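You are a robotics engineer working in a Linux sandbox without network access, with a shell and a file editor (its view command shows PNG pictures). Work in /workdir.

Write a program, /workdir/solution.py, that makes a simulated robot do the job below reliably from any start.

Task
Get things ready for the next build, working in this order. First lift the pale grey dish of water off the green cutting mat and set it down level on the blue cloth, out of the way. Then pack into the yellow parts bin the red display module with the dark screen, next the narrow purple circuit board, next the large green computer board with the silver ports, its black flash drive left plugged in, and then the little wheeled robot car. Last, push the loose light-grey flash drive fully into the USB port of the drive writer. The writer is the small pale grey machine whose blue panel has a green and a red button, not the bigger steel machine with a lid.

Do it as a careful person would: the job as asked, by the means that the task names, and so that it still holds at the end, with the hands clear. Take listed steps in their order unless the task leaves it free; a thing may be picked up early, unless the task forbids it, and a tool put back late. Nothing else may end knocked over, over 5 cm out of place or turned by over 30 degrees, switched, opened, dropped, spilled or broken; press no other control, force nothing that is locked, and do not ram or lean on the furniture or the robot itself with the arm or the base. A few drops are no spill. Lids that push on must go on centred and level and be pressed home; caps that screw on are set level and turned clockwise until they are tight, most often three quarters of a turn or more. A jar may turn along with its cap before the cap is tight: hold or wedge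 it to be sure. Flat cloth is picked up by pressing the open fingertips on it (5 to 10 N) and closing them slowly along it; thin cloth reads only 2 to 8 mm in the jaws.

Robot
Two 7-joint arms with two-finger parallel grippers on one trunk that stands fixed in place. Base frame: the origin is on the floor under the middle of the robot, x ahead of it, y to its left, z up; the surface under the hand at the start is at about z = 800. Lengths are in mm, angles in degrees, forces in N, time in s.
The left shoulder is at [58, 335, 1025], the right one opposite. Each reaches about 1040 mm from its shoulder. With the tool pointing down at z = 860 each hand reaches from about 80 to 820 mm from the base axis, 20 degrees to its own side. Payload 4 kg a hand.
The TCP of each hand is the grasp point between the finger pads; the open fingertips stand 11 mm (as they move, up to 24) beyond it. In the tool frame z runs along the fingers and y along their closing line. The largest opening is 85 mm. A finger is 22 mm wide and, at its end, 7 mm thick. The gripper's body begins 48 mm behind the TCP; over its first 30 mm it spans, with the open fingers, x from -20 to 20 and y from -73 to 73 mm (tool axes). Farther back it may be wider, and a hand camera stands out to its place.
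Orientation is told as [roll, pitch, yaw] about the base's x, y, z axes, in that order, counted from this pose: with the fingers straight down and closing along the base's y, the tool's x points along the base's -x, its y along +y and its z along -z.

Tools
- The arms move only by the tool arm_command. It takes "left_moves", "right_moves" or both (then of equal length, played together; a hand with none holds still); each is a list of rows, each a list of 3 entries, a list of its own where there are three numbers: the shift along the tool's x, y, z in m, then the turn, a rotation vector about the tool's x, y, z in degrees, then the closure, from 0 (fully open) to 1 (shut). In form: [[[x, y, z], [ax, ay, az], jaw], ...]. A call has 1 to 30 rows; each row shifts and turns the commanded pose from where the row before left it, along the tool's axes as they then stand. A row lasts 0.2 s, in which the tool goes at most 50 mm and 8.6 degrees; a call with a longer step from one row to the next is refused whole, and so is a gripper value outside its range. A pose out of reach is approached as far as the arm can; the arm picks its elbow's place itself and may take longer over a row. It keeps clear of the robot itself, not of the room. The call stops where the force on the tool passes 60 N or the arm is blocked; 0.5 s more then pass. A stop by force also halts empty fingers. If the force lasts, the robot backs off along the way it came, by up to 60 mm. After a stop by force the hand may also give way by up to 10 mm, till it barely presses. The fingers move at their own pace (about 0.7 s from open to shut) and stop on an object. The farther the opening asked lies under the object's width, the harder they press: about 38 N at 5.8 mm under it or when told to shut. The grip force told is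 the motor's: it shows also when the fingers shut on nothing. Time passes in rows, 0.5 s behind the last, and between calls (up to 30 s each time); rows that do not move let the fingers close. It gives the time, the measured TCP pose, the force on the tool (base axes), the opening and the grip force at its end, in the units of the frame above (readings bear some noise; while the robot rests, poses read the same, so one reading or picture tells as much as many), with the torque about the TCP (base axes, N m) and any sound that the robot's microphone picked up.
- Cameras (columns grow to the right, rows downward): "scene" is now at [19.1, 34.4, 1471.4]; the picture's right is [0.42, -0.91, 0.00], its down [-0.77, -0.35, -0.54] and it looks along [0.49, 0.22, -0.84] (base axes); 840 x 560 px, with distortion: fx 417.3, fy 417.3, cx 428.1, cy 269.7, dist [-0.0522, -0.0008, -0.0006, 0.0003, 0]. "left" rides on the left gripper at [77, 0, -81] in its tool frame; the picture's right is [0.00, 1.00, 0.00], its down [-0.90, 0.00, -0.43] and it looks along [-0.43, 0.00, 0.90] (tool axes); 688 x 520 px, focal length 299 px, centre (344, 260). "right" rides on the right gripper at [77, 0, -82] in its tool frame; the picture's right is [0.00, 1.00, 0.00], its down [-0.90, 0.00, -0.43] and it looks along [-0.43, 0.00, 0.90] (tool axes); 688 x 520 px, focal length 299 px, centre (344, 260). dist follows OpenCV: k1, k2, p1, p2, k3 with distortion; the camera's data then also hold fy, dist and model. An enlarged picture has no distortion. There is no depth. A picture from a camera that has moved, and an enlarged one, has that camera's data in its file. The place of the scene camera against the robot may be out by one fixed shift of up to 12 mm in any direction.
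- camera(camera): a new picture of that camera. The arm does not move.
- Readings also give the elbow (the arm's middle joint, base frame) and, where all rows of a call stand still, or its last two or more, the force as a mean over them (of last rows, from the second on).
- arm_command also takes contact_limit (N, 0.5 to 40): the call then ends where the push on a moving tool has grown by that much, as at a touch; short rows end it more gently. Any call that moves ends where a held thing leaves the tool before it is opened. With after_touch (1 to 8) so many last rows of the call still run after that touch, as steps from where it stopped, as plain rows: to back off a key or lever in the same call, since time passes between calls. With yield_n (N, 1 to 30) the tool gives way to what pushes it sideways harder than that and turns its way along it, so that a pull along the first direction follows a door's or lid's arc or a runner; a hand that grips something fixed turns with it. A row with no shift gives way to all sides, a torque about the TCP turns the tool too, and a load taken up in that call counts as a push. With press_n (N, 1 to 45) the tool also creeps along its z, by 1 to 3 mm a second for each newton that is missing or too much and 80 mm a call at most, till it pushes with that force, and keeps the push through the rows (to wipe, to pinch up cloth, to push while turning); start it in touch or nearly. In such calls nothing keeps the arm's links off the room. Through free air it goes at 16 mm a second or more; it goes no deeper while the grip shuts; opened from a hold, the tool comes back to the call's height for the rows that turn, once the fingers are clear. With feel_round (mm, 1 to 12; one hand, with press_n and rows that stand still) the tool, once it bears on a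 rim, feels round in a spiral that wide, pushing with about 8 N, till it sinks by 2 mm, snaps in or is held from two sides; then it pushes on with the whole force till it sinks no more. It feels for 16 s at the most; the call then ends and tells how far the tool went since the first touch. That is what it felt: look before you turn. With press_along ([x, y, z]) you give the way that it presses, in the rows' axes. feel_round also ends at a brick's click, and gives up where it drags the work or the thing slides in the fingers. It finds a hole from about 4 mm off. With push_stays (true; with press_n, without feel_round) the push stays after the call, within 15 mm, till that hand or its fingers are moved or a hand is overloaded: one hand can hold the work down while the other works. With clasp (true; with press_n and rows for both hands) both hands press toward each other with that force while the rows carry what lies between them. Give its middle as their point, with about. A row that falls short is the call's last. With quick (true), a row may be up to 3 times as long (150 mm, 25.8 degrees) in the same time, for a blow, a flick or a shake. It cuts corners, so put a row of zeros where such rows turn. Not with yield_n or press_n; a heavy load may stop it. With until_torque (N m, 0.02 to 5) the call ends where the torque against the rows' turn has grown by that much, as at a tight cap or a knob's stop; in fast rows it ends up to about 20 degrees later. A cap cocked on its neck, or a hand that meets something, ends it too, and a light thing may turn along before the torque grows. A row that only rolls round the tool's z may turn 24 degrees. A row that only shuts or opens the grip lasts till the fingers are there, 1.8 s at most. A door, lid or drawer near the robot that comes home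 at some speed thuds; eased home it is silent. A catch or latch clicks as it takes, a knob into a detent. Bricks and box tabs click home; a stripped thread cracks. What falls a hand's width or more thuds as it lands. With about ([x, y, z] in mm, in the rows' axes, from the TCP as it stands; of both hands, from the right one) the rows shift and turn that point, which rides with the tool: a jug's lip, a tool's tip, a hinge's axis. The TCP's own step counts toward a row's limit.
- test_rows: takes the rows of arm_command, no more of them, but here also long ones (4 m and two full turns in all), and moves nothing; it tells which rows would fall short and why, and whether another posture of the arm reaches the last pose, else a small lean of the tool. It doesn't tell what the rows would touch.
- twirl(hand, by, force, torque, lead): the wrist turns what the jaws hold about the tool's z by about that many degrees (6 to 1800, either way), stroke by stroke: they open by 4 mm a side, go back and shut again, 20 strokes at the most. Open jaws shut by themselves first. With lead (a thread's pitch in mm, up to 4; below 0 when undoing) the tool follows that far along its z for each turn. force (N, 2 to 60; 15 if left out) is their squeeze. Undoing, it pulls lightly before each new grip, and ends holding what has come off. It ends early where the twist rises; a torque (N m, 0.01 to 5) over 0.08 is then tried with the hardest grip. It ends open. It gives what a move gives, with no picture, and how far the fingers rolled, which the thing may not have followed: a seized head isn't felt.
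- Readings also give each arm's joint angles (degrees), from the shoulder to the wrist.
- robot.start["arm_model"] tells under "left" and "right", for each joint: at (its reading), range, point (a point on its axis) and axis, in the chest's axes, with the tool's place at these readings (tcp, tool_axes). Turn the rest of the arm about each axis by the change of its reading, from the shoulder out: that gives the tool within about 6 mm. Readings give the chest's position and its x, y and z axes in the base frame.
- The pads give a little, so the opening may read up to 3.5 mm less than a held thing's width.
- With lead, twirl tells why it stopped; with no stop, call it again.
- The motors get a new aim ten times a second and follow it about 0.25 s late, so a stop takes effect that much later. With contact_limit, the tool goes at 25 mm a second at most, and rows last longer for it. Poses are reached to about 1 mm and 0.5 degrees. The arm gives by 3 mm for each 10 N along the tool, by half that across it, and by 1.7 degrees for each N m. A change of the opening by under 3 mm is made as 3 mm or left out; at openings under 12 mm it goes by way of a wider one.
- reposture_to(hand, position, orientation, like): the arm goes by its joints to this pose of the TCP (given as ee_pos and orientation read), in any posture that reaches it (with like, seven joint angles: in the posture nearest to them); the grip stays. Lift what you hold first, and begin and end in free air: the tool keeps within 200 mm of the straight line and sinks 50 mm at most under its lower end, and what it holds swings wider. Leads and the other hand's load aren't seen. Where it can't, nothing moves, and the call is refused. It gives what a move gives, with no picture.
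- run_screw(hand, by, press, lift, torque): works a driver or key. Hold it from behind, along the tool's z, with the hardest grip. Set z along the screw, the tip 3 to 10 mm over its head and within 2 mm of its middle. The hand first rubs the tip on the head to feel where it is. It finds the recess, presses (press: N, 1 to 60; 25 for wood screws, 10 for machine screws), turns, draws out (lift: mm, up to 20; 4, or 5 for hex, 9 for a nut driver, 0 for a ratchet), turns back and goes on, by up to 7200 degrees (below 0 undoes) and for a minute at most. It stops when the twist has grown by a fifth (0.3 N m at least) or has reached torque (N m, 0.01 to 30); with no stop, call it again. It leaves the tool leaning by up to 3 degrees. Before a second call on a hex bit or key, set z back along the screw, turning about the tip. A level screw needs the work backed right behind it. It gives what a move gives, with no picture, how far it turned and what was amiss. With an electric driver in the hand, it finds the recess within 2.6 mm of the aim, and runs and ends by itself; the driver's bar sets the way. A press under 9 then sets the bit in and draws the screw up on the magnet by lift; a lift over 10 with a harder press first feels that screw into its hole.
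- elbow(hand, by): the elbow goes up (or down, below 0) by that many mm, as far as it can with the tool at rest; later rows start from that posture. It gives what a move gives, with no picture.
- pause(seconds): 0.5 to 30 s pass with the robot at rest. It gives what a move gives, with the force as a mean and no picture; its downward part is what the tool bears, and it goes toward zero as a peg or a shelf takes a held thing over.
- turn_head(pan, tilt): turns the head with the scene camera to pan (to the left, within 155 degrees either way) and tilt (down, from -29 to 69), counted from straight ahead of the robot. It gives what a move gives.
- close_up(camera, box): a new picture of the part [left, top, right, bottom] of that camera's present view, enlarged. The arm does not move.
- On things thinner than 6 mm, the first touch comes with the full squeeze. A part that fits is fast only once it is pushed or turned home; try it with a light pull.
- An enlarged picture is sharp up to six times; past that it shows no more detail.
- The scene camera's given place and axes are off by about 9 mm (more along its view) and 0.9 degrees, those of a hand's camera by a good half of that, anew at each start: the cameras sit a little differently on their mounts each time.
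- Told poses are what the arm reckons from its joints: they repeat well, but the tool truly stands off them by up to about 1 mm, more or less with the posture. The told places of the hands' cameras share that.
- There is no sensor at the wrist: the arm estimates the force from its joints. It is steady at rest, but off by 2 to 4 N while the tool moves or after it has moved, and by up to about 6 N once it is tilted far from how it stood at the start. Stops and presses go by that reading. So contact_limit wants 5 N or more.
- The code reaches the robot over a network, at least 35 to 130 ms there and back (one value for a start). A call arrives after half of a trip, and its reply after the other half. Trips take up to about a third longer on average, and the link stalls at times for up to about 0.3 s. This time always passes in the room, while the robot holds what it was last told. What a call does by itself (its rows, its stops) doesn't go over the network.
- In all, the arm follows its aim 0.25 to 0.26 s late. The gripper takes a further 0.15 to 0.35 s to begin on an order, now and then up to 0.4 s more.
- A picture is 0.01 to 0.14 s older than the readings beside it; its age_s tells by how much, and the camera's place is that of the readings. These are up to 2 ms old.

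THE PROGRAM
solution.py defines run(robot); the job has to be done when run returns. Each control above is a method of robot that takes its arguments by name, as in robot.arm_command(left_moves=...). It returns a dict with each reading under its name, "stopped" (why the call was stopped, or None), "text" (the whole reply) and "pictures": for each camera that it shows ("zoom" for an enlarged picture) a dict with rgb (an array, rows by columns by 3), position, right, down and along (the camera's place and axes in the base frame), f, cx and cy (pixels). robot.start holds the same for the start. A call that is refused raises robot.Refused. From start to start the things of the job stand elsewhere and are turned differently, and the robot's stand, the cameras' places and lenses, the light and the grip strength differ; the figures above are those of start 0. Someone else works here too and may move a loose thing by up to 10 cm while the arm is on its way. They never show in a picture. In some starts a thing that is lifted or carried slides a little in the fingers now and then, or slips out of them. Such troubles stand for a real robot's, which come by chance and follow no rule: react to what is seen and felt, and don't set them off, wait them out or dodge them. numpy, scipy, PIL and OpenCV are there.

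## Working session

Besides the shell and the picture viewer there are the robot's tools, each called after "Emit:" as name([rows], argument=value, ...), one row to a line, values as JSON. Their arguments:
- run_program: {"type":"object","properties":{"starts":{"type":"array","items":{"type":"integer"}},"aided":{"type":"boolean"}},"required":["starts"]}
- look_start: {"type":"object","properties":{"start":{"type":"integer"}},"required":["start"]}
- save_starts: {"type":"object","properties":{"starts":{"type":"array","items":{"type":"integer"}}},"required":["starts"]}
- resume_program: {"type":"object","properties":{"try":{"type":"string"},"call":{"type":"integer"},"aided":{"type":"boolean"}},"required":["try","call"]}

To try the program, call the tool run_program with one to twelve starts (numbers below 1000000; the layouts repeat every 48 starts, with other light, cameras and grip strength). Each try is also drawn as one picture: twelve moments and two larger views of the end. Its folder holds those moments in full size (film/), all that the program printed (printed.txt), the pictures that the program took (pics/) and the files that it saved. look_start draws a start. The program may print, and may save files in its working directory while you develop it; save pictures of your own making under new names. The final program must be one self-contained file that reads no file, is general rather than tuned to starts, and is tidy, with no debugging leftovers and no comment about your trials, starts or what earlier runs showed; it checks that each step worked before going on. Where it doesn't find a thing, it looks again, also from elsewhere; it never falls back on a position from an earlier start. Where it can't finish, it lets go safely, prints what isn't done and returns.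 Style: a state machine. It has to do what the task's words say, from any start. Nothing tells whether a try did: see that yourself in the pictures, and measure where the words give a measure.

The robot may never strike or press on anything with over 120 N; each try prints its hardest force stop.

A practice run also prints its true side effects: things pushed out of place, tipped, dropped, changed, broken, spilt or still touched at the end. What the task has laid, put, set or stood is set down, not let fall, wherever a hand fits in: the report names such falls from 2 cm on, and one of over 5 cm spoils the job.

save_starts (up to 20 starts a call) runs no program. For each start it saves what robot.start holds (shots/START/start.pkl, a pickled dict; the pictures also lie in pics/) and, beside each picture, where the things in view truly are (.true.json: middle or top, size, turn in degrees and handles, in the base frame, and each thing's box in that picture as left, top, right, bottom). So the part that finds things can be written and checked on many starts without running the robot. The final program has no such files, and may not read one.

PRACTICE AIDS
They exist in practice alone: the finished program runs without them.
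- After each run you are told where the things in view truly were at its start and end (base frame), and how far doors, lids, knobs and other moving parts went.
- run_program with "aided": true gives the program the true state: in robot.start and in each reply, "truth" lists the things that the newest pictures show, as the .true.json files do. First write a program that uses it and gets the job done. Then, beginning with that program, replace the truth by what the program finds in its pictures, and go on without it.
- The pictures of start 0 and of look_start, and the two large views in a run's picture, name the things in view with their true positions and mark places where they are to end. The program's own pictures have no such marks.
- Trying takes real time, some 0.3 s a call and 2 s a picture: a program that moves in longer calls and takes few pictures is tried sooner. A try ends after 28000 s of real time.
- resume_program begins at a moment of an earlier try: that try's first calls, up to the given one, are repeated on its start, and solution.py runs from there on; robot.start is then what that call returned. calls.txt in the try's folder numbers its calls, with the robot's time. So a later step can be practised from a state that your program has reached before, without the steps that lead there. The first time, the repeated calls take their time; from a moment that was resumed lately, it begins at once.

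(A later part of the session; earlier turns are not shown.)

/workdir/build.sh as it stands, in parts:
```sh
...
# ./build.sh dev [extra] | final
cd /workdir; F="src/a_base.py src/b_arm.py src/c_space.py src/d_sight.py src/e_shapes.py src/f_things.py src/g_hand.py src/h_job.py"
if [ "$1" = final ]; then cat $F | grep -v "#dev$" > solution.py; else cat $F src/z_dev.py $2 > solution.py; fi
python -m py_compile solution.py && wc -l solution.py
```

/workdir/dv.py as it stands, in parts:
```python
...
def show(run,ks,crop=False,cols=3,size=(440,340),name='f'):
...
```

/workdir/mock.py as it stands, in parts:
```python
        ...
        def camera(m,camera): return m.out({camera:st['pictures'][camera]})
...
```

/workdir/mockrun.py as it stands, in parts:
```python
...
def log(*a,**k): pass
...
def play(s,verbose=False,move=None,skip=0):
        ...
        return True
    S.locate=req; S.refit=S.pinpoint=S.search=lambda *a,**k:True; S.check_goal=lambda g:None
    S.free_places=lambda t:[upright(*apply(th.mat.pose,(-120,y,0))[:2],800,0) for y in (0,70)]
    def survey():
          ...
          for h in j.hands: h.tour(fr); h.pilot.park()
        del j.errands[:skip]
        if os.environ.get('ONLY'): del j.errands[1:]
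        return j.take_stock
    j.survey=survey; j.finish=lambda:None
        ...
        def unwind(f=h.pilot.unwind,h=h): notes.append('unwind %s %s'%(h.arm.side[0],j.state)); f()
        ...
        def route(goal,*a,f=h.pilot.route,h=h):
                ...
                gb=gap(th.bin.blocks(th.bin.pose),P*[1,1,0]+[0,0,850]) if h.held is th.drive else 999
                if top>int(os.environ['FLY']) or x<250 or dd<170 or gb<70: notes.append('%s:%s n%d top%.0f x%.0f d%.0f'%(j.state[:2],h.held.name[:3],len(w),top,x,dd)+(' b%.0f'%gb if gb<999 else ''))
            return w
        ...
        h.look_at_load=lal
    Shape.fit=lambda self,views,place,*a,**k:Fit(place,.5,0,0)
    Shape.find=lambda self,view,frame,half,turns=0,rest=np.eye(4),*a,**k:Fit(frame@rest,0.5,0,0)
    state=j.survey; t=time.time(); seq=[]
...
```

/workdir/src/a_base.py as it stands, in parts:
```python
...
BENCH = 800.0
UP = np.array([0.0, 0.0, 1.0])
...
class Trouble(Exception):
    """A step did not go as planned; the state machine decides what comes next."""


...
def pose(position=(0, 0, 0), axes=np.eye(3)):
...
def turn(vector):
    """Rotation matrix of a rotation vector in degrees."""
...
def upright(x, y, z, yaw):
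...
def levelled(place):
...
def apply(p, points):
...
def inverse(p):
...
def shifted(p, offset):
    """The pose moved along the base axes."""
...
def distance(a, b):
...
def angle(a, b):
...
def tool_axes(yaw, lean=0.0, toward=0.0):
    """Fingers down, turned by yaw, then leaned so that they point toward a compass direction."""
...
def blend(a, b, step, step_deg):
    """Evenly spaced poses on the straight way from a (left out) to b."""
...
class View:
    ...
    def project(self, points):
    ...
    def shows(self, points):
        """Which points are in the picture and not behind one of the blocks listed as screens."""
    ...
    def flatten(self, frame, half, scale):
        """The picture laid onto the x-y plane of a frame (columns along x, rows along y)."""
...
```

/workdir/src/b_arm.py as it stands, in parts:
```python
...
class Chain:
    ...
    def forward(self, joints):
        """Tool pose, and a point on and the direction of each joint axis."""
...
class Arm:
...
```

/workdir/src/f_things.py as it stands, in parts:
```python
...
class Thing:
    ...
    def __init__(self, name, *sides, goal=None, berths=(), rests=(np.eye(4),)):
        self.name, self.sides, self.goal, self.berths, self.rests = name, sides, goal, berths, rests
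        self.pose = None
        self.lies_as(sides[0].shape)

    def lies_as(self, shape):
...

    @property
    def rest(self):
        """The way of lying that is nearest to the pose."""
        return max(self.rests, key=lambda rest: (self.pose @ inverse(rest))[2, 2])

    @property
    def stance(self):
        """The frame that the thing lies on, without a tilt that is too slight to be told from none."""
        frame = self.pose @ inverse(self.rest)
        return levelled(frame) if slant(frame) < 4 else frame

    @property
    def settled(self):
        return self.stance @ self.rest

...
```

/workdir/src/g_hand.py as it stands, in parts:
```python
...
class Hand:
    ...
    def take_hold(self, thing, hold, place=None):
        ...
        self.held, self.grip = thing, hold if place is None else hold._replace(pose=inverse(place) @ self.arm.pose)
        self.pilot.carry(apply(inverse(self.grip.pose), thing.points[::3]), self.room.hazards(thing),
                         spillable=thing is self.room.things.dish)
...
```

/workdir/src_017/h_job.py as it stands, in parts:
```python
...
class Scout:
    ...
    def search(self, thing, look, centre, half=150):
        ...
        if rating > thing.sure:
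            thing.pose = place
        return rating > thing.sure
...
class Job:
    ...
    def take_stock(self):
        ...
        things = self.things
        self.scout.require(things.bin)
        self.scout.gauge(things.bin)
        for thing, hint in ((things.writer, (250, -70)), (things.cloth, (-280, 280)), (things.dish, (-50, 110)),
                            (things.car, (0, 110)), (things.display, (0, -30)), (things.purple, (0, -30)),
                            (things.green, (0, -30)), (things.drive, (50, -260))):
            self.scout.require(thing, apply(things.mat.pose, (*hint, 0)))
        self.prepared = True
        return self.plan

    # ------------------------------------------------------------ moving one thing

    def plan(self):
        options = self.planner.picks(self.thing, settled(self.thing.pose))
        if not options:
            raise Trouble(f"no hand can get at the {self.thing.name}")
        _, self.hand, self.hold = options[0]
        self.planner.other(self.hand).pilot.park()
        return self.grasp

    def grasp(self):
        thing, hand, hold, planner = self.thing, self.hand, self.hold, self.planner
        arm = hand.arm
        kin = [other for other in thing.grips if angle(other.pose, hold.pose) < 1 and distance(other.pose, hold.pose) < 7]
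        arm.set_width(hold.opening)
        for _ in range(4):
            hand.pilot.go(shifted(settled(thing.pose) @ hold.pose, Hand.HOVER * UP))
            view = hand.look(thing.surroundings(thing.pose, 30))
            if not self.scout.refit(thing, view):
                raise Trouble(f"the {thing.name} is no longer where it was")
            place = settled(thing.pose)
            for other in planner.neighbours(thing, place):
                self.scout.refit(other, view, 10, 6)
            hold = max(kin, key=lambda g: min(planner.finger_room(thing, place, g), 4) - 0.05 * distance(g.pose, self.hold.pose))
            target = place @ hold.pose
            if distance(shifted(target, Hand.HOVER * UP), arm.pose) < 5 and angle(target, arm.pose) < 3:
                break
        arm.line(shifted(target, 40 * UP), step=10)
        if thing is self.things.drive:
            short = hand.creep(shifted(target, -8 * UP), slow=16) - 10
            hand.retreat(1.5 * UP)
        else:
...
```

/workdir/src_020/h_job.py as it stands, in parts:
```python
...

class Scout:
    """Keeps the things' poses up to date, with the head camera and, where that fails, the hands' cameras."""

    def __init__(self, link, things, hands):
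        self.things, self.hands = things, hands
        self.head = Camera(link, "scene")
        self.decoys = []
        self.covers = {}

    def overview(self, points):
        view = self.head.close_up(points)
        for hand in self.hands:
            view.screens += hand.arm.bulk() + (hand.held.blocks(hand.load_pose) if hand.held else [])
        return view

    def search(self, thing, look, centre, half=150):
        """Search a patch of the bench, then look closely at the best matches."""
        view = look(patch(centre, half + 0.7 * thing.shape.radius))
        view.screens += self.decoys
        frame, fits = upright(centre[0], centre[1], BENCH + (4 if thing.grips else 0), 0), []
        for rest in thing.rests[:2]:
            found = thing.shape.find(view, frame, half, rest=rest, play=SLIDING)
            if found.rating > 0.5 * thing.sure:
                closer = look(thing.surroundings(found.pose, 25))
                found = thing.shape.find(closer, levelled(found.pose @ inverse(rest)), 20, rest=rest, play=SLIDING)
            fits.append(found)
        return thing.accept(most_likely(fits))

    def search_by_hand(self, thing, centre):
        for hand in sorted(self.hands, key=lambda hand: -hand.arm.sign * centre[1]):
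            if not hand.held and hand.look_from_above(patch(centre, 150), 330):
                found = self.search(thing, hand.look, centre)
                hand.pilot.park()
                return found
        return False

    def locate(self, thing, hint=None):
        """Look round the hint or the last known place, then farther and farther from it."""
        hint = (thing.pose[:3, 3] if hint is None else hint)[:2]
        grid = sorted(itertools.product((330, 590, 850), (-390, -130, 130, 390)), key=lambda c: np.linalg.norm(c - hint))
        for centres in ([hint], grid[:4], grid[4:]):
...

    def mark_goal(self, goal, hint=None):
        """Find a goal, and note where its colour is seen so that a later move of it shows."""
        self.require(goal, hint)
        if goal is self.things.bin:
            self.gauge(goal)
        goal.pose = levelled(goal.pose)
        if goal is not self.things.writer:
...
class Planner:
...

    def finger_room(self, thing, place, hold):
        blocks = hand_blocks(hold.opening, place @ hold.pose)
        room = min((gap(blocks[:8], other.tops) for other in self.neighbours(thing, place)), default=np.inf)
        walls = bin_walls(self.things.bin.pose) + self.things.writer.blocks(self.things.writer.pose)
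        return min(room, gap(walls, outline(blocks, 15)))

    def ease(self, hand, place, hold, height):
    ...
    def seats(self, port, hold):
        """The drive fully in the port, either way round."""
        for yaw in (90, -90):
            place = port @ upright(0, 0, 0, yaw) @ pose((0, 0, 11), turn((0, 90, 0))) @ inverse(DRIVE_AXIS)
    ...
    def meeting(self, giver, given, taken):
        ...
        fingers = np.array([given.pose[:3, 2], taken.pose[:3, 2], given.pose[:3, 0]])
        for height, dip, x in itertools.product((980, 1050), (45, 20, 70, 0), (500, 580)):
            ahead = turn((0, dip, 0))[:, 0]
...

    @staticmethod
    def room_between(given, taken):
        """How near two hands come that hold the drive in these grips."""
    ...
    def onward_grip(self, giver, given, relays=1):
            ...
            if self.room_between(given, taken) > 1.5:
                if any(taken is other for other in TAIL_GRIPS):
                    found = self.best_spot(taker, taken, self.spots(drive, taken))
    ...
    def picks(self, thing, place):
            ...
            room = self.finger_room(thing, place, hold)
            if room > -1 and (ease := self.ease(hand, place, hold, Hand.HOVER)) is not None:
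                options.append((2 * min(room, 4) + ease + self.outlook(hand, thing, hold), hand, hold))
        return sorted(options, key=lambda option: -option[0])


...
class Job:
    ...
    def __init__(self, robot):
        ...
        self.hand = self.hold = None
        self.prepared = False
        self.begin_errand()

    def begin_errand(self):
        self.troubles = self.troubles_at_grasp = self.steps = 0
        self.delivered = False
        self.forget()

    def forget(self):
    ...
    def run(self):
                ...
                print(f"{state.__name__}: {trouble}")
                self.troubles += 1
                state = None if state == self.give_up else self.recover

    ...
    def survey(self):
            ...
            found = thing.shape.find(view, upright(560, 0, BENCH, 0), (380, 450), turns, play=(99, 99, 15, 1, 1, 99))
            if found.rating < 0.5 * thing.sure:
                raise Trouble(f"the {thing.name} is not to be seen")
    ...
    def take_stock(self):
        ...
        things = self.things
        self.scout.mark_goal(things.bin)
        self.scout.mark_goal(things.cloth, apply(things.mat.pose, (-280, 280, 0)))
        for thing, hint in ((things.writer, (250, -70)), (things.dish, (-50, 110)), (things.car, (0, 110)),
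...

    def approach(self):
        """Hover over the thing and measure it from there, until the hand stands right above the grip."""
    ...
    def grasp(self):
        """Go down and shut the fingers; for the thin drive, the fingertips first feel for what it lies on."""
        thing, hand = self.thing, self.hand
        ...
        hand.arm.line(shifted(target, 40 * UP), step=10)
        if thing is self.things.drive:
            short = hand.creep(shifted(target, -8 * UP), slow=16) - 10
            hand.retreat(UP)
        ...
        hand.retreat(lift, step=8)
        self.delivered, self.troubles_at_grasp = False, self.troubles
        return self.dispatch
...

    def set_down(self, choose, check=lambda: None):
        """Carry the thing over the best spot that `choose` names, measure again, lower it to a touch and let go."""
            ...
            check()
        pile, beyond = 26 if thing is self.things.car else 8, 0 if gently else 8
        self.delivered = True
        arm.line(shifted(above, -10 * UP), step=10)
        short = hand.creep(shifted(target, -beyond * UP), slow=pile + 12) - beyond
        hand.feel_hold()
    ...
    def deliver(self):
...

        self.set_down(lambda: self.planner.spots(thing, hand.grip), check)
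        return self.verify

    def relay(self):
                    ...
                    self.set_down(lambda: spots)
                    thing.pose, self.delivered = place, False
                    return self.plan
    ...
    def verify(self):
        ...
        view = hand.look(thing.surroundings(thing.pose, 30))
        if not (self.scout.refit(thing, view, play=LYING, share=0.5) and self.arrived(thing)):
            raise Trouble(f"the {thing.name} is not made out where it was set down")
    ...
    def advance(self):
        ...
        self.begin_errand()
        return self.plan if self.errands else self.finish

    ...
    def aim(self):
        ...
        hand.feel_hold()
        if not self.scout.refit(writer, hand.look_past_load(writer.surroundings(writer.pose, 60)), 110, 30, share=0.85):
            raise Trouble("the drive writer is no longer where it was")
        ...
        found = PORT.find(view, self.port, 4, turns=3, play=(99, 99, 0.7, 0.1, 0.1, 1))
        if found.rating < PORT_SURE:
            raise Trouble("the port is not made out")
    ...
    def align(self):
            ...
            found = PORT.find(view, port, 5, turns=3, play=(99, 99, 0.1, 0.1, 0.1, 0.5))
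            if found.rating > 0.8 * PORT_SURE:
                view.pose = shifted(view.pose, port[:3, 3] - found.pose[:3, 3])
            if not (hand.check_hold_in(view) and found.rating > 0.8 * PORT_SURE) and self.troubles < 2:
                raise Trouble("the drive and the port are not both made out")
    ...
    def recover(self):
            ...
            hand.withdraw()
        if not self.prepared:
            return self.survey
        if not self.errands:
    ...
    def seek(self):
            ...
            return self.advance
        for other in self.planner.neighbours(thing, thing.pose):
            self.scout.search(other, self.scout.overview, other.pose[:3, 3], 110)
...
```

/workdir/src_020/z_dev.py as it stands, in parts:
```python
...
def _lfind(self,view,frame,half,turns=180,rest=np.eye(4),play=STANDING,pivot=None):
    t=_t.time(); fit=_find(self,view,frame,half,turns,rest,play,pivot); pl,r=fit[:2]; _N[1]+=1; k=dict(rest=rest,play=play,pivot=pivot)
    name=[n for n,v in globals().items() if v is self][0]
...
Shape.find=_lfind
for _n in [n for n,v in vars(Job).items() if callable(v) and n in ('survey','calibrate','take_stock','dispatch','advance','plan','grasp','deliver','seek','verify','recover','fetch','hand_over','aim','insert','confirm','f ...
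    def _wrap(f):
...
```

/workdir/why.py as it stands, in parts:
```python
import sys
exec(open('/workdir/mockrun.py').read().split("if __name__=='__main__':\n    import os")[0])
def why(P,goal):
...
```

```bash
cd /workdir; python - <<'EOF'
def sub(f,a,b,n=1):
    s=open(f).read(); assert s.count(a)>=1,(f,a); 
    if n==1: assert s.count(a)==1,(f,a,s.count(a))
    open(f,'w').write(s.replace(a,b))
def between(f,a,b,new):
    s=open(f).read(); i=s.index(a); k=s.index(b,i); open(f,'w').write(s[:i]+new+s[k:])
f='src/f_things.py'
sub(f,'''        self.pose = None
        self.lies_as(sides[0].shape)
''','''        self.pose, self.lifted = None, False
        self.lies_as(sides[0].shape)
''')
sub(f,'''    @property
    def rest(self):''','''    @property
    def looks(self):
        """The shapes and ways of lying to look for; only a thing that was lifted can have turned over."""
        return list(itertools.product([side.shape for side in self.sides[:1 + self.lifted]], self.rests[:2]))

    @property
    def rest(self):''')
f='src/g_hand.py'
sub(f,'''        self.pilot.carry(apply(''','''        thing.lifted = True
        self.pilot.carry(apply(''')
f='src/h_job.py'
between(f,'class Scout:','    def mark_goal','''class Scout:
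    """Keeps the things' poses up to date, with the head camera and, where that fails, the hands' cameras."""

    # Roll, pitch and height above the bench at which a fallen thing is tried.
    LIES = [(0, 0, 3), (0, 0, 22), (25, 0, 2), (-25, 0, 2), (0, 20, 2), (0, -20, 2), (0, 0, 42),
            (55, 0, 2), (-55, 0, 2), (0, 45, 2), (0, -45, 2)]

    def __init__(self, link, things, hands):
        self.things, self.hands = things, hands
        self.head = Camera(link, "scene")
        self.decoys = []
        self.covers = {}
        self.bench_before = self.floor_before = self.floor = None

    def overview(self, points):
        view = self.head.close_up(points)
        for hand in self.hands:
            view.screens += hand.arm.bulk() + (hand.held.blocks(hand.load_pose) if hand.held else [])
        return view

    def from_above(self, points, judge):
        """Let a free hand look down on these points; tells what `judge` makes of that view."""
        for hand in sorted(self.hands, key=lambda hand: -hand.arm.sign * points[:, 1].mean()):
            view = not hand.held and hand.look_from_above(points, 330)
            if view:
                verdict = judge(hand, view)
                hand.pilot.park()
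                return verdict
        return False

    def search(self, thing, look, centre, half=150):
        """Search a patch of the bench, then look closely at the best matches."""
        view = look(patch(centre, half + 0.7 * thing.shape.radius))
        view.screens += self.decoys
        frame, fits = upright(centre[0], centre[1], BENCH + (4 if thing.grips else 0), 0), []
        for shape, rest in thing.looks:
            found = shape.find(view, frame, half, rest=rest, play=SLIDING)
            if found.rating > 0.5:
                closer = look(thing.surroundings(found.pose, 25))
                found = shape.find(closer, levelled(found.pose @ inverse(rest)), 20, rest=rest, play=SLIDING)
            fits.append(found)
        return thing.accept(most_likely(fits))

    def search_by_hand(self, thing, centre):
        return self.from_above(patch(centre, 150), lambda hand, _: self.search(thing, hand.look, centre))

    def discover(self, thing, view, centre, half):
        """Search a hand's view for a thing that may lie any way up, on top of something, or aslant."""
        fits = []
        for roll, pitch, height in self.LIES:
            for shape, rest in thing.looks:
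                lie = pose(axes=turn((roll, pitch, 0))) @ rest
                frame = upright(centre[0], centre[1], BENCH + height - apply(lie, thing.points)[:, 2].min(), 0)
                fits.append(shape.find(view, frame, half, rest=lie, play=LYING))
            if most_likely(fits).rating > 1.35:
                break
        return thing.accept(most_likely(fits), 1.1)

    def inspect(self, thing, centre, half):
        return self.from_above(patch(centre, half + thing.shape.radius), lambda _, view: self.discover(thing, view, centre, half))

    def locate(self, thing, hint=None):
        """Look round the hint or the last known place, then farther and farther from it."""
        hint = (thing.pose[:3, 3] if hint is None else hint)[:2]
        grid = sorted(itertools.product((330, 590, 850), (-390, -130, 130, 390)), key=lambda c: np.linalg.norm(c - hint))
        for centres in ([hint], grid[:4], grid[4:]):
            if any(self.search(thing, self.overview, centre) for centre in centres):
                return True
            if any(self.search_by_hand(thing, centre) for centre in centres[:4]):
                return True
        return False

    def require(self, thing, hint=None):
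        if not self.locate(thing, hint):
            raise Trouble(f"the {thing.name} is not to be seen", weight=4)

    def trace(self, thing):
        """Look for a lost thing where the bench has changed, and round its last known place."""
        hint = thing.pose[:2, 3]
        changes = sorted(self.changes(), key=lambda change: np.linalg.norm(change[0] - hint))[:5]
        log('   changes', [(c.round().tolist(), round(h)) for c, h in changes], 'hint', hint.round()) #dev
        return (any(self.search(thing, self.overview, *change) for change in changes)
                or self.search(thing, self.overview, hint)
                or any(self.inspect(thing, *change) for change in changes))

    def peer_behind(self, thing):
        """Look for a lost thing where the bin and the writer hide the bench from the head camera."""
        hint, eye, spots = thing.pose[:3, 3], self.head.whole.told[:3, 3], []
        for screen in (self.things.bin, self.things.writer):
            (_, x), (_, y), _ = screen.solids[0]
            ring = apply(screen.pose, Face((-x - 40, x + 40), (-y - 40, y + 40), 5, None).border(100)[0])
            spots += list(ring[np.any([block.crossed(eye, ring) for block in screen.blocks(screen.pose)], axis=0)])
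        spots.sort(key=lambda spot: np.linalg.norm(spot - hint))
        return any(self.inspect(thing, spot, 60) for spot in spots if np.linalg.norm((spot - hint)[:2]) < 250)

    def refit(self, thing, view, half=25, turns=12, play=STANDING, least=1.0):
        """Find the thing again near its known pose; tells whether it is there."""
        return thing.accept(thing.shape.find(view, thing.stance, half, turns, thing.rest, play), least)

    def pinpoint(self, thing, view):
        """Find the thing in a hand's view; it may lie on something, and so be nearer to the head than it seemed."""
        stance = thing.stance
        sight = self.head.whole.told[:3, 3] - stance[:3, 3]
        fits = []
        for height in (0, 12, 25, 40, 55):
            frame = shifted(stance, height * sight / sight[2])
            fits += [thing.shape.find(view, frame, 25, 12, rest, LYING if thing.lifted else STANDING) for rest in thing.rests[:2]]
            if most_likely(fits).rating > 1.2:
                break
        return thing.accept(most_likely(fits)) or thing.lifted and self.discover(thing, view, stance[:3, 3], 25)

    # ------------------------------------------------------------ noticing changes

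    def colours_round(self, frame, half=340, pitch=4.0):
        """The head camera's view and colours of a grid on the bench, and which of its cells show."""
        ticks = np.arange(-half, half + 1, pitch)
        grid = apply(frame, np.stack(np.meshgrid(ticks, ticks, 0, indexing="ij"), axis=-1))[:, :, 0]
        view = self.overview(grid.reshape(-1, 3))
        colours = sample(cv2.GaussianBlur(view.rgb, (0, 0), 0.3 * pitch), view.project(grid)).astype(float)
        return view, colours, view.shows(grid.reshape(-1, 3)).reshape(len(ticks), -1)

    def remember(self):
        """Note how the bench and the bin's floor look before an errand."""
        frame = upright(*apply(self.things.mat.pose, (-20, -60, 6)), 0)
        self.bench_before, self.floor_before = (frame, *self.colours_round(frame, 430, 2.5)[1:]), self.floor

    def changes(self):
        """Middles and half sizes of the patches of the bench that look other than remembered."""
        frame, before, shown_before = self.bench_before
        _, after, shown = self.colours_round(frame, 430, 2.5)
        changed = changed_cells(before, after) * (shown & shown_before)
        _pk.dump((before.astype(np.uint8), after.astype(np.uint8), shown & shown_before, frame), open('ch%03d.pkl' % _N[0], 'wb')) #dev
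        count, labels = cv2.connectedComponents(cv2.dilate(changed, np.ones((11, 11), np.uint8)))
        for cells in (np.argwhere(changed * (labels == k)) * 2.5 - 430 for k in range(1, count)):
            if len(cells) > 15:
                yield frame[:2, 3] + (cells.min(axis=0) + cells.max(axis=0)) / 2, np.clip(np.ptp(cells, axis=0).max() / 2, 30, 150)

    def gauge_bin(self, hand, view):
        """Measure the bin from above, either end first, and note how its floor looks."""
        box = self.things.bin
        if box.accept(most_likely(BIN.find(view, box.stance @ upright(0, 0, 0, yaw), 25, 12, play=(99, 99, 1, 0.1, 0.1, 99))
                                  for yaw in (0, 180))):
            self.floor = view.flatten(shifted(box.pose, 12 * UP), (66, 108), 0.4)[0]

    def bin_has_gained(self):
        """Whether something new lies in the bin since the errand began."""
        if self.floor is None or self.floor_before is None:
            return False
        log('   bin gain', changed_cells(self.floor_before, self.floor).sum()) #dev
        return changed_cells(self.floor_before, self.floor).sum() > 90

''')
sub(f,'''        self.require(goal, hint)
        if goal is self.things.bin:
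            self.gauge(goal)
''','''        self.require(goal)
        self.floor = None
        if goal is self.things.bin:
            self.from_above(goal.surroundings(goal.pose, 30), self.gauge_bin)
''')
sub(f,'def mark_goal(self, goal, hint=None):','def mark_goal(self, goal):')
# planner
sub(f,'''    def finger_room(self, thing, place, hold):
        blocks = hand_blocks(hold.opening, place @ hold.pose)
        room = min((gap(blocks[:8], other.tops) for other in self.neighbours(thing, place)), default=np.inf)
        walls = bin_walls(self.things.bin.pose) + self.things.writer.blocks(self.things.writer.pose)
        return min(room, gap(walls, outline(blocks, 15)))
''','''    @property
    def walls(self):
        return bin_walls(self.things.bin.pose) + self.things.writer.blocks(self.things.writer.pose)

    def finger_room(self, thing, place, hold):
        blocks = hand_blocks(hold.opening, place @ hold.pose)
        room = min((gap(blocks[:8], other.tops) for other in self.neighbours(thing, place)), default=np.inf)
        return min(room, gap(self.walls, outline(blocks, 15)))

    @staticmethod
    def ground_room(thing, place, hold):
        """How far the fingertips stay above the thing's lowest point."""
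        return outline(hand_blocks(hold.width, place @ hold.pose)[:2], 40)[:, 2].min() - apply(place, thing.points)[:, 2].min()
''')
sub(f,'''        """The drive fully in the port, either way round."""
        for yaw in (90, -90):''','''        """The drive fully in the port, either way round."""
        for yaw in (90, -90) if hold.firm else ():''')
between(f,'        for height, dip, x in itertools.product((980','    @staticmethod\n    def room_between','''        hazards = self.room.hazards(self.things.drive)
        for height, dip, y, x in itertools.product((930, 980, 1050), (45, 20, 70, 0), (0, 60), (500, 580)):
            ahead = turn((0, dip, 0))[:, 0]
            ways = [ahead - [0, hand.arm.sign, 0] for hand in (giver, taker)] + [ahead]
            axes = Rotation.align_vectors(ways, fingers, [1, 1, 0.01])[0].as_matrix()
            place = pose((x, self.things.mat.pose[1, 3] + y, height), axes)
            if gap(hazards, place[:3, 3]) > 40 and all(hand.pilot.comfort(place @ hold.pose, 20, hold.opening, alone=True) > 0.5
                                                       for hand, hold in ((giver, given), (taker, taken))):
                return place
        return None

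''')
sub(f,'if any(taken is other for other in TAIL_GRIPS):','if taken.firm:')
sub(f,'''            if room > -1 and (ease := self.ease(hand, place, hold, Hand.HOVER)) is not None:
                options.append((2 * min(room, 4) + ease + self.outlook(hand, thing, hold), hand, hold))
        return sorted(options, key=lambda option: -option[0])
''','''            if room > -1 and self.ground_room(thing, place, hold) > -3:
                if (ease := self.ease(hand, place, hold, Hand.HOVER)) is not None:
                    options.append((2 * min(room, 4) + ease + self.outlook(hand, thing, hold), hand, hold))
        return sorted(options, key=lambda option: -option[0])

    def pulls(self, thing):
        """Shifts along the bench after which the thing could be picked; the short ones, toward the open, first."""
        place, walls, hazards = levelled(thing.stance) @ thing.rest, self.walls, self.room.hazards(thing)
        points, middle, open_bench = apply(place, thing.points), place[:3, 3], apply(self.things.mat.pose, (-200, 0, 0))
        shifts = [length * turn((0, 0, way))[:, 0] for length in (30, 55, 80, 110) for way in range(0, 360, 30)]
        for shift in sorted(shifts, key=lambda shift: np.linalg.norm(shift) + 0.3 * np.linalg.norm(middle + shift - open_bench)):
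            if (gap(walls, points + np.linspace(0, shift, 6)[:, None]) > min(gap(walls, points), 3) - 1
                    and gap(hazards, middle + shift) > min(gap(hazards, middle), 0) - 20
                    and self.picks(thing, shifted(place, shift))):
                yield shift

    def touch(self, thing, shift):
        """A hand and its pose with the shut fingertips on top of the thing, from where it can draw it by the shift."""
        top, tops = apply(thing.settled, (thing.press_at, 0, 4)), thing.tops
        top[2] = tops[np.linalg.norm((tops - top)[:, :2], axis=1) < 12, 2].max(initial=top[2])
        body, tips = outline(hand_blocks(0), 15), outline(hand_blocks(0)[:2], 40)
        for lean, toward, roll in itertools.product((12, 25, 40), range(0, 360, 30), (180, 0, 90, 270)):
            axes = tool_axes(toward + roll, lean, toward)
            heights = tips @ axes[2]
            tool = pose(top - axes @ tips[heights < heights.min() + 0.5].mean(axis=0), axes)
            if gap(self.walls, apply(tool, body) + np.linspace(0, shift, 4)[:, None]) > 1.5:
                for hand in sorted(self.hands, key=lambda hand: -hand.arm.sign * top[1]):
                    if all(hand.pilot.comfort(shifted(tool, way + Hand.HOVER * UP), 2, 1, alone=True) > 0.3 for way in (0, shift)):
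                        return hand, tool
        return None
''')
# job
sub('src/a_base.py','''    """A step did not go as planned; the state machine decides what comes next."""
''','''    """A step did not go as planned; the state machine decides what comes next, and bears only so much weight of these."""

    def __init__(self, message, weight=1):
        super().__init__(message)
        self.weight = weight
''')
sub(f,'''                self.troubles += 1
                state = None''','''                self.troubles += getattr(trouble, "weight", 1)
                state = None''')
sub(f,'''        self.prepared = False
        self.begin_errand()
''','''        self.surveyed, self.fallen_in = False, 0
        self.begin_errand()
''')
sub(f,'''        self.delivered = False
        self.forget()
''','''        self.prepared = self.snapped = False
        self.forget()
''')
sub(f,'''            if found.rating < 0.5 * thing.sure:''','''            if found.rating < 0.5:''')
between(f,'        self.scout.mark_goal(things.bin)\n','    def approach','''        self.scout.require(things.bin)
        for thing, hint in ((things.cloth, (-280, 280)), (things.writer, (250, -70)), (things.dish, (-50, 110)),
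                            (things.car, (0, 110)), (things.display, (0, -30)), (things.purple, (0, -30)),
                            (things.green, (0, -30)), (things.drive, (50, -260))):
            self.scout.require(thing, apply(things.mat.pose, (*hint, 0)))
        self.surveyed = True
        return self.prepare

    # ------------------------------------------------------------ moving one thing

    def prepare(self):
        """With the hands out of the way, measure the errand's goal and note how everything looks."""
        for hand in self.hands:
            hand.pilot.park()
        self.scout.mark_goal(self.thing.goal)
        self.scout.remember()
        self.prepared = True
        return self.plan

    def employ(self, hand, width):
        self.hand = hand
        self.planner.other(hand).pilot.park()
        if hand.pilot.wound_up:
            hand.pilot.unwind()
        hand.arm.set_width(width)

    def plan(self):
        """Choose hand and grip, if possible not at a place where the fingers have failed before."""
        place = self.thing.settled
        options = self.planner.picks(self.thing, place)
        if not options or len(self.fumbles) > 2:
            return self.drag
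        _, hand, self.hold = min(options, key=lambda option: sum(
            distance(place @ option[2].pose, fumble) < 8 for fumble in self.fumbles))
        self.employ(hand, self.hold.opening)
        return self.approach

    def drag(self):
        """Draw a thing that the fingers cannot get round into the open, with a fingertip pressed lightly on it."""
        thing, planner = self.thing, self.planner
        self.forget()
        if thing.press_at is None or not self.scout.inspect(thing, thing.pose[:3, 3], 30):
            raise Trouble(f"no hand can get at the {thing.name}")
        ways = ((shift, *found) for shift in planner.pulls(thing) if (found := planner.touch(thing, shift)))
        shift, hand, tool = next(ways, (None, None, None))
        if hand is None:
            raise Trouble(f"the {thing.name} cannot be drawn into the open", weight=3)
        self.employ(hand, 0)
        hand.pilot.go(shifted(tool, Hand.HOVER * UP))
        hand.arm.line(shifted(tool, 30 * UP), step=10)
        if hand.creep(shifted(tool, -10 * UP), slow=20) > 2:
            start = hand.arm.pose
            hand.arm.line(shifted(start, shift), step=4, press_n=8, press_along=(-start[2, :3]).tolist())
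        hand.retreat(Hand.HOVER * UP)
        raise Trouble(f"the {thing.name} had to be drawn into the open")

''')
sub(f,'''        """Go down and shut the fingers; for the thin drive, the fingertips first feel for what it lies on."""''','''        """Go down and shut the fingers; for a thin thing, the fingertips first feel for what it lies on."""''')
sub(f,'''        if thing is self.things.drive:
            short = hand.creep(shifted(target, -8''','''        if self.planner.ground_room(thing, thing.settled, self.hold) < 1.2:
            short = hand.creep(shifted(target, -8''')
sub(f,'self.delivered, self.troubles_at_grasp = False, self.troubles','self.snapped, self.troubles_at_grasp = False, self.troubles')
sub(f,'''        pile, beyond = 26 if thing is self.things.car else 8, 0 if gently else 8
        self.delivered = True
''','''        beyond = 0 if gently else 8
''')
sub(f,'def set_down(self, choose, check=lambda: None):','def set_down(self, choose, check=lambda: None, pile=8):')
sub(f,'''        self.set_down(lambda: self.planner.spots(thing, hand.grip), check)
''','''        pile = (26 if thing is self.things.car else 8) + 16 * self.fallen_in
        self.set_down(lambda: self.planner.spots(thing, hand.grip), check, pile)
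''')
sub(f,'thing.pose, self.delivered = place, False','thing.pose = place')
sub(f,'play=LYING, share=0.5)','play=LYING, least=0.6)')
sub(f,'return self.plan if self.errands else self.finish','return self.prepare if self.errands else self.finish')
sub(f,'110, 30, share=0.85)','110, 30, least=0.85)')
sub(f,'if found.rating < PORT_SURE:','if found.rating < 1:')
sub(f,'if found.rating > 0.8 * PORT_SURE:','if found.rating > 0.8:')
sub(f,'found.rating > 0.8 * PORT_SURE) and self.troubles < 2:','found.rating > 0.8) and self.troubles < self.troubles_at_grasp + 2:')
sub(f,'''        self.delivered = True
        hand.let_go()
        self.planner''','''        self.snapped = True
        hand.let_go()
        self.planner''')
between(f,'        if not self.prepared:\n            return self.survey','        for other in self.planner.neighbours(thing, thing.pose):','''        if not self.surveyed:
            return self.survey
        if not self.errands:
            return self.finish
        if not self.prepared:
            return self.prepare
        self.scout.mark_goal(self.thing.goal)
        return self.dispatch if self.hand and self.hand.held else self.seek

    def seek(self):
        thing, scout = self.thing, self.scout
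        seen = scout.trace(thing)
        if self.arrived(thing) if seen else self.snapped or scout.bin_has_gained():
            self.fallen_in += thing.goal is self.things.bin
            return self.advance
        if not seen and not scout.peer_behind(thing):
            self.forget()
            scout.require(thing)
            if self.arrived(thing):
                return self.advance
''')
# dev
f='src/z_dev.py'
sub(f,"pl,r=fit[:2]","pl,r=fit.pose,fit.rating")
sub(f,"'survey','calibrate'","'prepare','drag','survey','calibrate'")
f='mockrun.py'
sub(f,"Fit(place,.5,0,0)","Fit(self,place,1.5,0,0)")
sub(f,"Fit(frame@rest,0.5,0,0)","Fit(self,frame@rest,1.5,0,0)")
sub(f,"S.check_goal=lambda g:None","S.check_goal=lambda g:None; S.remember=lambda:None; S.gauge_bin=lambda *a:None")
sub(f,"        del j.errands[:skip]\n","        del j.errands[:skip]\n        if skip: W[th.dish.name]=upright(*W[th.cloth.name][:2,3],803,0)\n")
sub(f,"if top>int(os.environ['FLY']) or x<250 or dd<170 or gb<70","if top>int(os.environ['FLY']) or x<300 or dd<130 or gb<40")
EOF
FLY=215 SKIP=1 ./mr
```

```text
0 ho 1 19s de:rob n53 top219 x321 d70 | U l hand_over | ;1 ho 2 21s de:pur n18 top150 x281 d386 | ha:fla n60 top260 x500 d325 b172 | ;2 ho 1 17s ;3 ho 0 8s U l deliver:purpl | de:pur n11 top226 x408 d36 | !!deliver:purpl the left arm finds no clear way;4 ho 1 24s de:pur n21 top150 x295 d402 | U l hand_over | ai:fla n25 top230 x519 d315 b220 | U l align | al:fla n8 top257 x671 d309 b419 | al:fla n47 top230 x365 d51 b369 | ;5 ho 1 25s de:rob n45 top219 x392 d58 | U l hand_over | ai:fla n25 top230 x571 d340 b145 | U l align | al:fla n8 top257 x720 d349 b398 | al:fla n47 top230 x415 d41 b324 | ;6 ho 1 21s de:pur n49 top200 x299 d401 | ha:fla n57 top241 x428 d348 b13 | ai:fla n23 top292 x483 d273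 b224 | ;7 ho 1 21s de:dis n25 top251 x350 d228 | ;8 ho 1 19s de:pur n37 top232 x352 d126 | de:rob n39 top219 x327 d111 | ;9 ho 1 22s ;10 ho 1 22s de:rob n52 top219 x338 d22 | ;11 ho 1 26s de:pur n43 top232 x352 d164 | de:gre n38 top226 x346 d62 | de:rob n49 top219 x321 d49 | U l hand_over | ai:fla n39 top263 x410 d198 b189 | ;12 ho 1 18s de:dis n22 top151 x286 d317 | de:rob n36 top327 x314 d172 | ;13 ho 1 18s ;14 ho 2 22s ;15 ho 1 22s de:pur n18 top150 x297 d400 | ;16 ho 1 22s ;17 ho 1 25s U l hand_over | ai:fla n34 top220 x533 d302 b270 | ;18 ho 1 23s de:pur n26 top250 x362 d215 | de:gre n38 top226 x340 d65 | de:rob n47 top219 x328 d80 | U r hand_over | ha:fla n10 top231 x405 d490 b6 | !!hand_over the right arm finds no clear way;19 ho 1 22s U l hand_over | ai:fla n36 top268 x432 d245 b225 | ;20 ho 1 29s de:pur n37 top268 x349 d402 | de:rob n55 top219 x366 d68 | ha:fla n44 top291 x491 d348 b76 | ai:fla n25 top292 x480 d277 b198 | ;21 ho 1 26s de:dis n45 top231 x390 d66 | de:pur n52 top316 x340 d402 | de:rob n47 top219 x373 d91 | U l hand_over | ;22 ho 1 26s U l hand_over | ai:fla n40 top235 x460 d224 b143 | ;23 ho 1 25s ai:fla n28 top219 x600 d376 b135 | ;24 ho 1 26s U l hand_over | ai:fla n36 top290 x533 d302 b270 | ;25 ho 1 20s de:pur n50 top232 x352 d46 | de:gre n40 top226 x356 d97 | de:rob n52 top219 x321 d125 | ;26 ho 1 23s ha:fla n50 top260 x600 d376 b206 | ai:fla n28 top260 x600 d376 b244 | ;27 ho 1 25s U l hand_over | ai:fla n34 top275 x533 d302 b270 | ;28 ho 2 21s de:dis n22 top151 x299 d315 | ;29 ho 2 25s de:dis n23 top251 x388 d381 | de:pur n30 top250 x351 d215 | de:rob n29 top247 x370 d321 | ha:fla n60 top260 x500 d271 b225 | ha:fla n25 top315 x365 d177 b237 | ;30 ho 1 23s ai:fla n43 top310 x387 d221 b151 | ;31 ho 1 23s ;32 ho 1 20s ai:fla n27 top262 x500 d325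 b117 | ;33 ho 1 28s de:rob n50 top219 x373 d44 | U l hand_over | ai:fla n40 top235 x460 d224 b191 | ;34 ho 2 29s de:dis n53 top232 x348 d8 | de:pur n49 top232 x352 d115 | de:rob n53 top219 x321 d32 | U r hand_over | ai:fla n39 top341 x413 d363 b25 | ;35 ho 2 22s ;36 ho 1 22s de:dis n22 top181 x292 d379 | ai:fla n28 top262 x550 d348 b266 | ;37 ho 2 25s U r hand_over | ha:fla n11 top231 x547 d614 b59 | ha:fla n32 top240 x352 d393 b-50 | ;38 ho 1 23s de:rob n26 top248 x362 d170 | ;39 ho 2 26s de:pur n42 top232 x365 d116 | de:gre n38 top226 x343 d51 | de:rob n48 top219 x368 d13 | ;40 ho 1 25s ;41 ho 1 28s de:gre n45 top226 x358 d48 | de:rob n55 top219 x350 d25 | U l hand_over | ai:fla n40 top235 x460 d224 b174 | ;42 ho 1 18s ;43 ho 1 24s ha:fla n48 top230 x572 d376 b168 | ;44 ho 1 26s de:pur n43 top232 x333 d115 | U l hand_over | ai:fla n43 top310 x417 d200 b212 | ;45 ho 1 25s ;46 ho 1 25s de:pur n46 top200 x270 d402 | U l hand_over | ;47 ho 1 22s 
```

```bash
cd /workdir; cat why.py; cat > /tmp/v.py <<'EOF'
exec(open('/workdir/mockrun.py').read().rsplit("if __name__",1)[0])
_r=Pilot.route
def route(self,goal,*a):
    w=_r(self,goal,*a)
    if len(self.load) and (w is None or len(w)>6):
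        print('   ',self.arm.side[0],'n',w and len(w),'from',self.arm.joints.round(),'plain',self.arm.chain.posture(self.arm.pose).round(),'to',self.arm.chain.posture(goal).round(),'turn %.0f'%angle(self.arm.pose,goal))
    return w
Pilot.route=route
np.set_printoptions(formatter={'float':lambda x:'%.0f'%x})
for s in map(int,sys.argv[1:]): play(s,skip=1)
EOF
python /tmp/v.py 0 3 10 21 | cut -c1-170
```

```text
import sys
exec(open('/workdir/mockrun.py').read().split("if __name__=='__main__':\n    import os")[0])
def why(P,goal):
    arm=P.arm; joints=arm.joints; body,blocks=P.body(),P.room.obstacles(arm); final=arm.chain.posture(goal)
    print(arm.side[0],'from',d6(arm.pose)[:3].round(),'z',arm.pose[:3,2].round(1),'x',arm.pose[:3,0].round(1),'q',joints.round(),'to',goal[:3,3].round(),'z',goal[:3,2].round(1),'x',goal[:3,0].round(1),None if final is None else final.round())
    if final is None: return
    margin=min(4,min(P.clearance(q,body,blocks) for q in (joints,final))-5); out=[]
    for wp in P.routes(arm.pose,goal,(joints,final)):
        poses=[p for a,b in zip(wp,wp[1:]) if a is not b for p in blend(a,b,40,8)]; q=joints; least=min(-3,arm.chain.leeway(q)-1); r='ok'
        for i,t in enumerate(poses):
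            q=arm.chain.track(q,t,3); tool=arm.chain.forward(q)[0]
            if distance(tool,t)>4 or angle(tool,t)>2: r='short'; break
            if arm.chain.leeway(q)<least: room=np.minimum(q-arm.chain.limits[:,0],arm.chain.limits[:,1]-q); room[[0,2,4,6]]-=12; room[3]=145-q[3]; r='J%d'%(np.argmin(room)+1); break
            c=[P.clearance(q,body,[b]) for b in blocks]
            if min(c)<margin: r='b%d'%np.argmin(c); break
        out.append(f'{r}@{i}/{len(poses)}')
    print('   margin %.0f'%margin,*out[:8],*out[-3:])
_tr=Pilot.travel; seen=set()
def tr(self,goal,*a):
    ok=_tr(self,goal,*a); key=(self.arm.pose.round().tobytes(),goal.round().tobytes())
    if not ok and key not in seen: why(self,goal); seen.add(key)
    return ok
Pilot.travel=tr
for s in map(int,sys.argv[1:]): play(s)
    l n 22 from [3 59 -43 52 20 64 47] plain [15 54 -6 53 -16 63 65] to [44 48 -14 55 -18 73 124] turn 92
    l n 27 from [6 47 -21 69 -4 54 61] plain [13 45 -7 70 -17 56 70] to [68 51 3 49 25 98 -73] turn 92
    l n 28 from [42 49 23 62 -20 59 8] plain [32 48 -0 61 1 57 -4] to [49 49 -11 48 -5 89 113] turn 141
    l n 53 from [11 57 8 40 -19 82 89] plain [7 58 -6 40 -7 81 84] to [64 41 1 60 10 72 -77] turn 104
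    r n 18 from [17 43 22 81 -42 34 -135] plain [12 42 12 81 -31 31 -142] to [0 47 -15 110 71 -51 29] turn 107
    l n 14 from [134 -74 104 117 -27 3 158] plain [-43 76 -77 114 26 3 105] to [10 52 -3 85 9 -22 -4] turn 83
0 rows 1131 rep 2 ho 1 relay 0 22s vh d218 y0.83 n0.54 s0.85 | unwind l hand_over:flash | va d284 y0.79 n0.38 s0.54 p1.00
    l n 14 from [5 40 -19 83 -9 47 65] plain [11 39 -9 83 -18 49 71] to [69 22 -7 101 36 59 -60] turn 50
    l n None from [29 49 -12 62 23 87 -144] plain [38 48 8 63 10 84 -135] to [59 34 9 83 146 -81 -5] turn 53
    l n 11 from [29 49 -12 62 23 87 -144] plain [38 48 8 63 10 84 -135] to [24 -4 17 113 22 79 -114] turn 0
    l n None from [3 -4 -3 110 -0 74 -6] plain [3 -4 -3 110 -0 74 -6] to [59 34 9 83 146 -81 -5] turn 146
3 rows 322 rep 2 ho 0 relay 0 10s unwind l deliver:purpl | !!deliver:purpl the left arm finds no clear way
    l n 18 from [10 53 -32 61 9 56 46] plain [21 49 -7 62 -15 57 60] to [78 62 3 24 24 105 -69] turn 80
    l n 20 from [11 43 -23 77 -2 48 54] plain [19 42 -9 77 -16 50 64] to [77 45 2 61 20 48 -91] turn 82
    l n 17 from [29 48 -19 64 21 57 -22] plain [38 46 -0 65 3 55 -12] to [76 57 1 31 13 89 -75] turn 28
    l n 52 from [21 51 11 53 -15 76 82] plain [15 52 -5 52 -2 75 76] to [70 47 -1 48 5 79 -72] turn 93
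    r n 38 from [-6 37 -9 92 -11 23 -150] plain [7 37 12 93 -39 28 -128] to [9 27 -24 136 10 -34 14] turn 157
    l n 12 from [50 22 27 134 -139 36 143] plain [1 25 -35 132 3 -26 9] to [40 56 16 61 33 23 -60] turn 40
10 rows 1076 rep 2 ho 1 relay 0 24s vh d219 y0.56 n0.55 s0.83 | va d356 y0.63 n0.63 s0.54 p1.00
    l n 45 from [20 46 3 65 -16 62 66] plain [16 46 -5 65 -9 61 62] to [67 40 0 66 21 82 -61] turn 71
    l n 52 from [35 55 8 49 10 91 -131] plain [35 55 9 49 9 91 -131] to [56 42 9 66 141 -78 -26] turn 74
    l n 15 from [22 40 -14 79 13 49 -12] plain [29 39 -1 79 2 48 -4] to [67 35 -1 74 14 65 -65] turn 19
    l n 47 from [20 49 28 60 -28 76 100] plain [6 48 -5 59 -3 72 85] to [62 35 -2 70 8 75 -57] turn 85
    r n 18 from [42 47 54 92 -70 44 -120] plain [20 38 14 91 -32 26 -145] to [11 47 -9 108 64 -52 28] turn 107
    l n 17 from [-51 86 -88 113 61 18 76] plain [-50 75 -76 113 -4 10 137] to [54 52 36 99 -37 -21 -4] turn 99
21 rows 1203 rep 1 ho 1 relay 0 25s vh d218 y0.89 n0.44 s0.83 | unwind l hand_over:flash | va d285 y0.85 n0.36 s0.56 p1.00
```

```bash
cd /workdir; cat > why.py <<'EOF'
import sys
exec(open('/workdir/mockrun.py').read().rsplit("if __name__",1)[0])
np.set_printoptions(formatter={'float':lambda x:'%.0f'%x})
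def why(P,goal,step,sd):
    arm=P.arm; joints=arm.joints; body,blocks=P.body(),P.room.obstacles(arm); final=arm.chain.posture(goal)
    print(arm.side[0],'from',d6(arm.pose)[:3],'q',joints,'to',goal[:3,3],final)
    if final is None: return
    ends=min(P.clearance(q,body,blocks) for q in (joints,final))-2; margin=min(4,ends-3); out=[]
    for wp in P.routes(arm.pose,goal,(joints,final)):
        poses=[p for a,b in zip(wp,wp[1:]) if a is not b for p in blend(a,b,step,sd)]; q=joints; least=min(-3,arm.chain.leeway(q)-1); r='ok'; lo=999
        for i,t in enumerate(poses):
            q=arm.chain.track(q,t,3); tool=arm.chain.forward(q)[0]
            if distance(tool,t)>4 or angle(tool,t)>2: r='short'; break
            if arm.chain.leeway(q)<least: room=np.minimum(q-arm.chain.limits[:,0],arm.chain.limits[:,1]-q); room[[0,2,4,6]]-=12; room[3]=145-q[3]; r='J%d'%(np.argmin(room)+1); break
            c=[P.clearance(q,body,[b]) for b in blocks]; lo=min(lo,min(c))
            if min(c)<margin: r='b%d'%np.argmin(c); break
        out.append((f'ok{lo:.0f}' if r=='ok' else f'{r}@{i}')+f'/{len(poses)}'+(f'r{P.risk(poses)}' if P.hazards else ''))
    print('   ends %.0f'%ends,*out[:11],'..',*out[-2:])
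_r=Pilot.route
def route(self,goal,step,sd):
    w=_r(self,goal,step,sd)
    if w is None or (len(self.load) and len(w)>int(os.environ.get('N',44))): why(self,goal,step,sd)
    return w
Pilot.route=route
for s in map(int,sys.argv[1:]): play(s,skip=int(os.environ.get('SKIP',1)))
EOF
python why.py 0 3 21 18 | cut -c1-220
```

```text
l from [716 166 906] q [11 57 8 40 -19 82 89] to [391 -201 980] [64 41 1 60 10 72 -77]
   ends 15 b8@10/18r0 b0@2/21r0 ok6/22r0 b0@4/25r0 ok6/25r1 b0@6/28r1 ok6/24r1 ok6/27r1 ok6/29r2 ok6/32r2 short@4/30r3 .. ok17/53r3 ok12/57r4
l from [626 130 999] q [-1 56 7 51 -55 101 28] to [541 124 969] [-54 71 -77 117 -14 11 144]
   ends 45 J7@13/16 b7@4/19 J7@14/18 J7@15/21 J7@16/20 J7@18/23 J7@15/20 J7@16/23 J7@17/23 J7@19/26 J7@19/24 .. J7@26/34 J7@28/38
0 rows 1131 rep 2 ho 1 relay 0 29s vh d218 y0.83 n0.54 s0.85 | unwind l hand_over:flash | va d284 y0.79 n0.38 s0.54 p1.00
l from [539 99 905] q [29 49 -12 62 23 87 -144] to [205 -127 976] [59 34 9 83 146 -81 -5]
   ends 16 J7@5/14r1 J5@51/54r3 J7@8/18r1 J5@56/58r4 J7@10/21r2 J5@56/61r6 J7@9/18r2 J5@56/59r5 J7@11/23r3 b1@26/65r8 J6@7/26r4 .. J7@28/41r6 J7@30/45r6
l from [330 300 1050] q [3 -4 -3 110 -0 74 -6] to [205 -127 976] [59 34 9 83 146 -81 -5]
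   ends 16 J7@20/25r3 b0@14/47r6 J7@20/29r3 b0@16/53r7 J7@21/32r4 b0@16/58r9 J7@21/31r3 b0@16/56r9 J7@22/35r5 b0@19/62r11 J7@23/37r5 .. J7@32/45r5 J7@37/52r7
3 rows 322 rep 2 ho 0 relay 0 18s unwind l deliver:purpl | !!deliver:purpl the left arm finds no clear way
l from [643 69 901] q [20 46 3 65 -16 62 66] to [371 -114 974] [67 40 0 66 21 82 -61]
   ends 10 b8@7/12r0 b8@8/15r0 ok6/16r0 ok6/18r0 ok6/19r1 ok6/21r1 ok6/18r1 ok6/20r1 ok6/23r2 ok6/25r2 ok6/24r3 .. ok10/45r3 ok10/50r4
l from [589 99 905] q [35 55 8 49 10 91 -131] to [290 -224 976] [56 42 9 66 141 -78 -26]
   ends 16 J7@6/15r0 ok18/52r3 J7@9/19r0 ok17/56r4 J7@10/22r1 b0@11/59r6 J7@10/20r1 ok18/58r5 J7@12/26r2 b1@22/64r8 J6@5/27r3 .. J7@29/47r6 J7@31/52r7
l from [665 214 905] q [20 49 28 60 -28 76 100] to [342 -141 980] [62 35 -2 70 8 75 -57]
   ends 12 b8@10/17r0 b0@0/21r0 ok6/21r0 b0@3/25r0 ok5/24r1 b0@5/28r1 ok6/22r1 ok6/28r1 ok6/26r2 ok6/32r2 b0@4/29r3 .. ok12/47r2 ok5/52r3
l from [616 165 1020] q [15 49 43 57 -64 106 32] to [541 174 969] [-56 59 -62 114 130 -28 -1]
   ends 40 J7@12/16 b7@5/32 J7@14/19 b5@7/34 J7@15/21 b5@9/37 J7@15/21 b5@8/36 J7@17/23 b5@11/39 b0@1/25 .. J7@23/32 b0@1/36
21 rows 1203 rep 1 ho 1 relay 0 42s vh d218 y0.89 n0.44 s0.83 | unwind l hand_over:flash | va d285 y0.85 n0.36 s0.56 p1.00
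l from [714 195 905] q [17 56 23 45 -25 81 81] to [357 -262 979] [63 48 -1 47 3 79 -47]
   ends 15 b8@12/20r0 b8@13/21r0 ok6/24r0 b0@5/25r0 ok6/27r1 b0@7/28r1 ok6/25r1 ok6/27r1 ok6/30r2 ok6/32r2 b0@4/32r3 .. ok17/47r2 ok17/51r3
r from [728 -237 898] q [32 47 49 87 -68 46 -116] to [495 78 944] [-26 82 -78 110 -3 2 111]
   ends 23 J7@9/21r0 b7@1/51r0 J7@10/24r0 b7@5/54r0 J7@11/27r1 b7@9/57r1 J7@13/27r1 b7@9/57r1 J7@13/31r2 b7@15/61r2 J7@11/32r3 .. J7@15/42r5 J7@16/44r5
r from [728 -237 898] q [32 47 49 87 -68 46 -116] to [475 -247 1057] [8 -3 2 115 -11 39 -159]
   ends 23 short@7/8r0 short@10/12r0 short@11/15r1 short@9/13r1 J7@10/16r3 short@13/19r3 short@8/13r3 short@8/15r4 J7@10/19r6 short@7/16r5 short@8/19r7 .. short@8/12r1 short@9/17r2
r from [330 -300 1050] q [3 -4 -3 110 -0 74 -6] to [495 78 944] [-26 82 -78 110 -3 2 111]
   ends 27 J7@17/21r9 b8@4/28r8 J7@22/26r9 b8@6/33r9 J7@25/29r10 b8@12/36r10 J7@24/28r9 b8@9/35r10 J7@29/32r11 J7@35/39r11 J7@31/34r12 .. J7@24/34r9 J7@29/40r10
18 rows 905 rep 1 ho 1 relay 0 38s unwind r hand_over:flash | !!hand_over:flash the right arm finds no clear way
```

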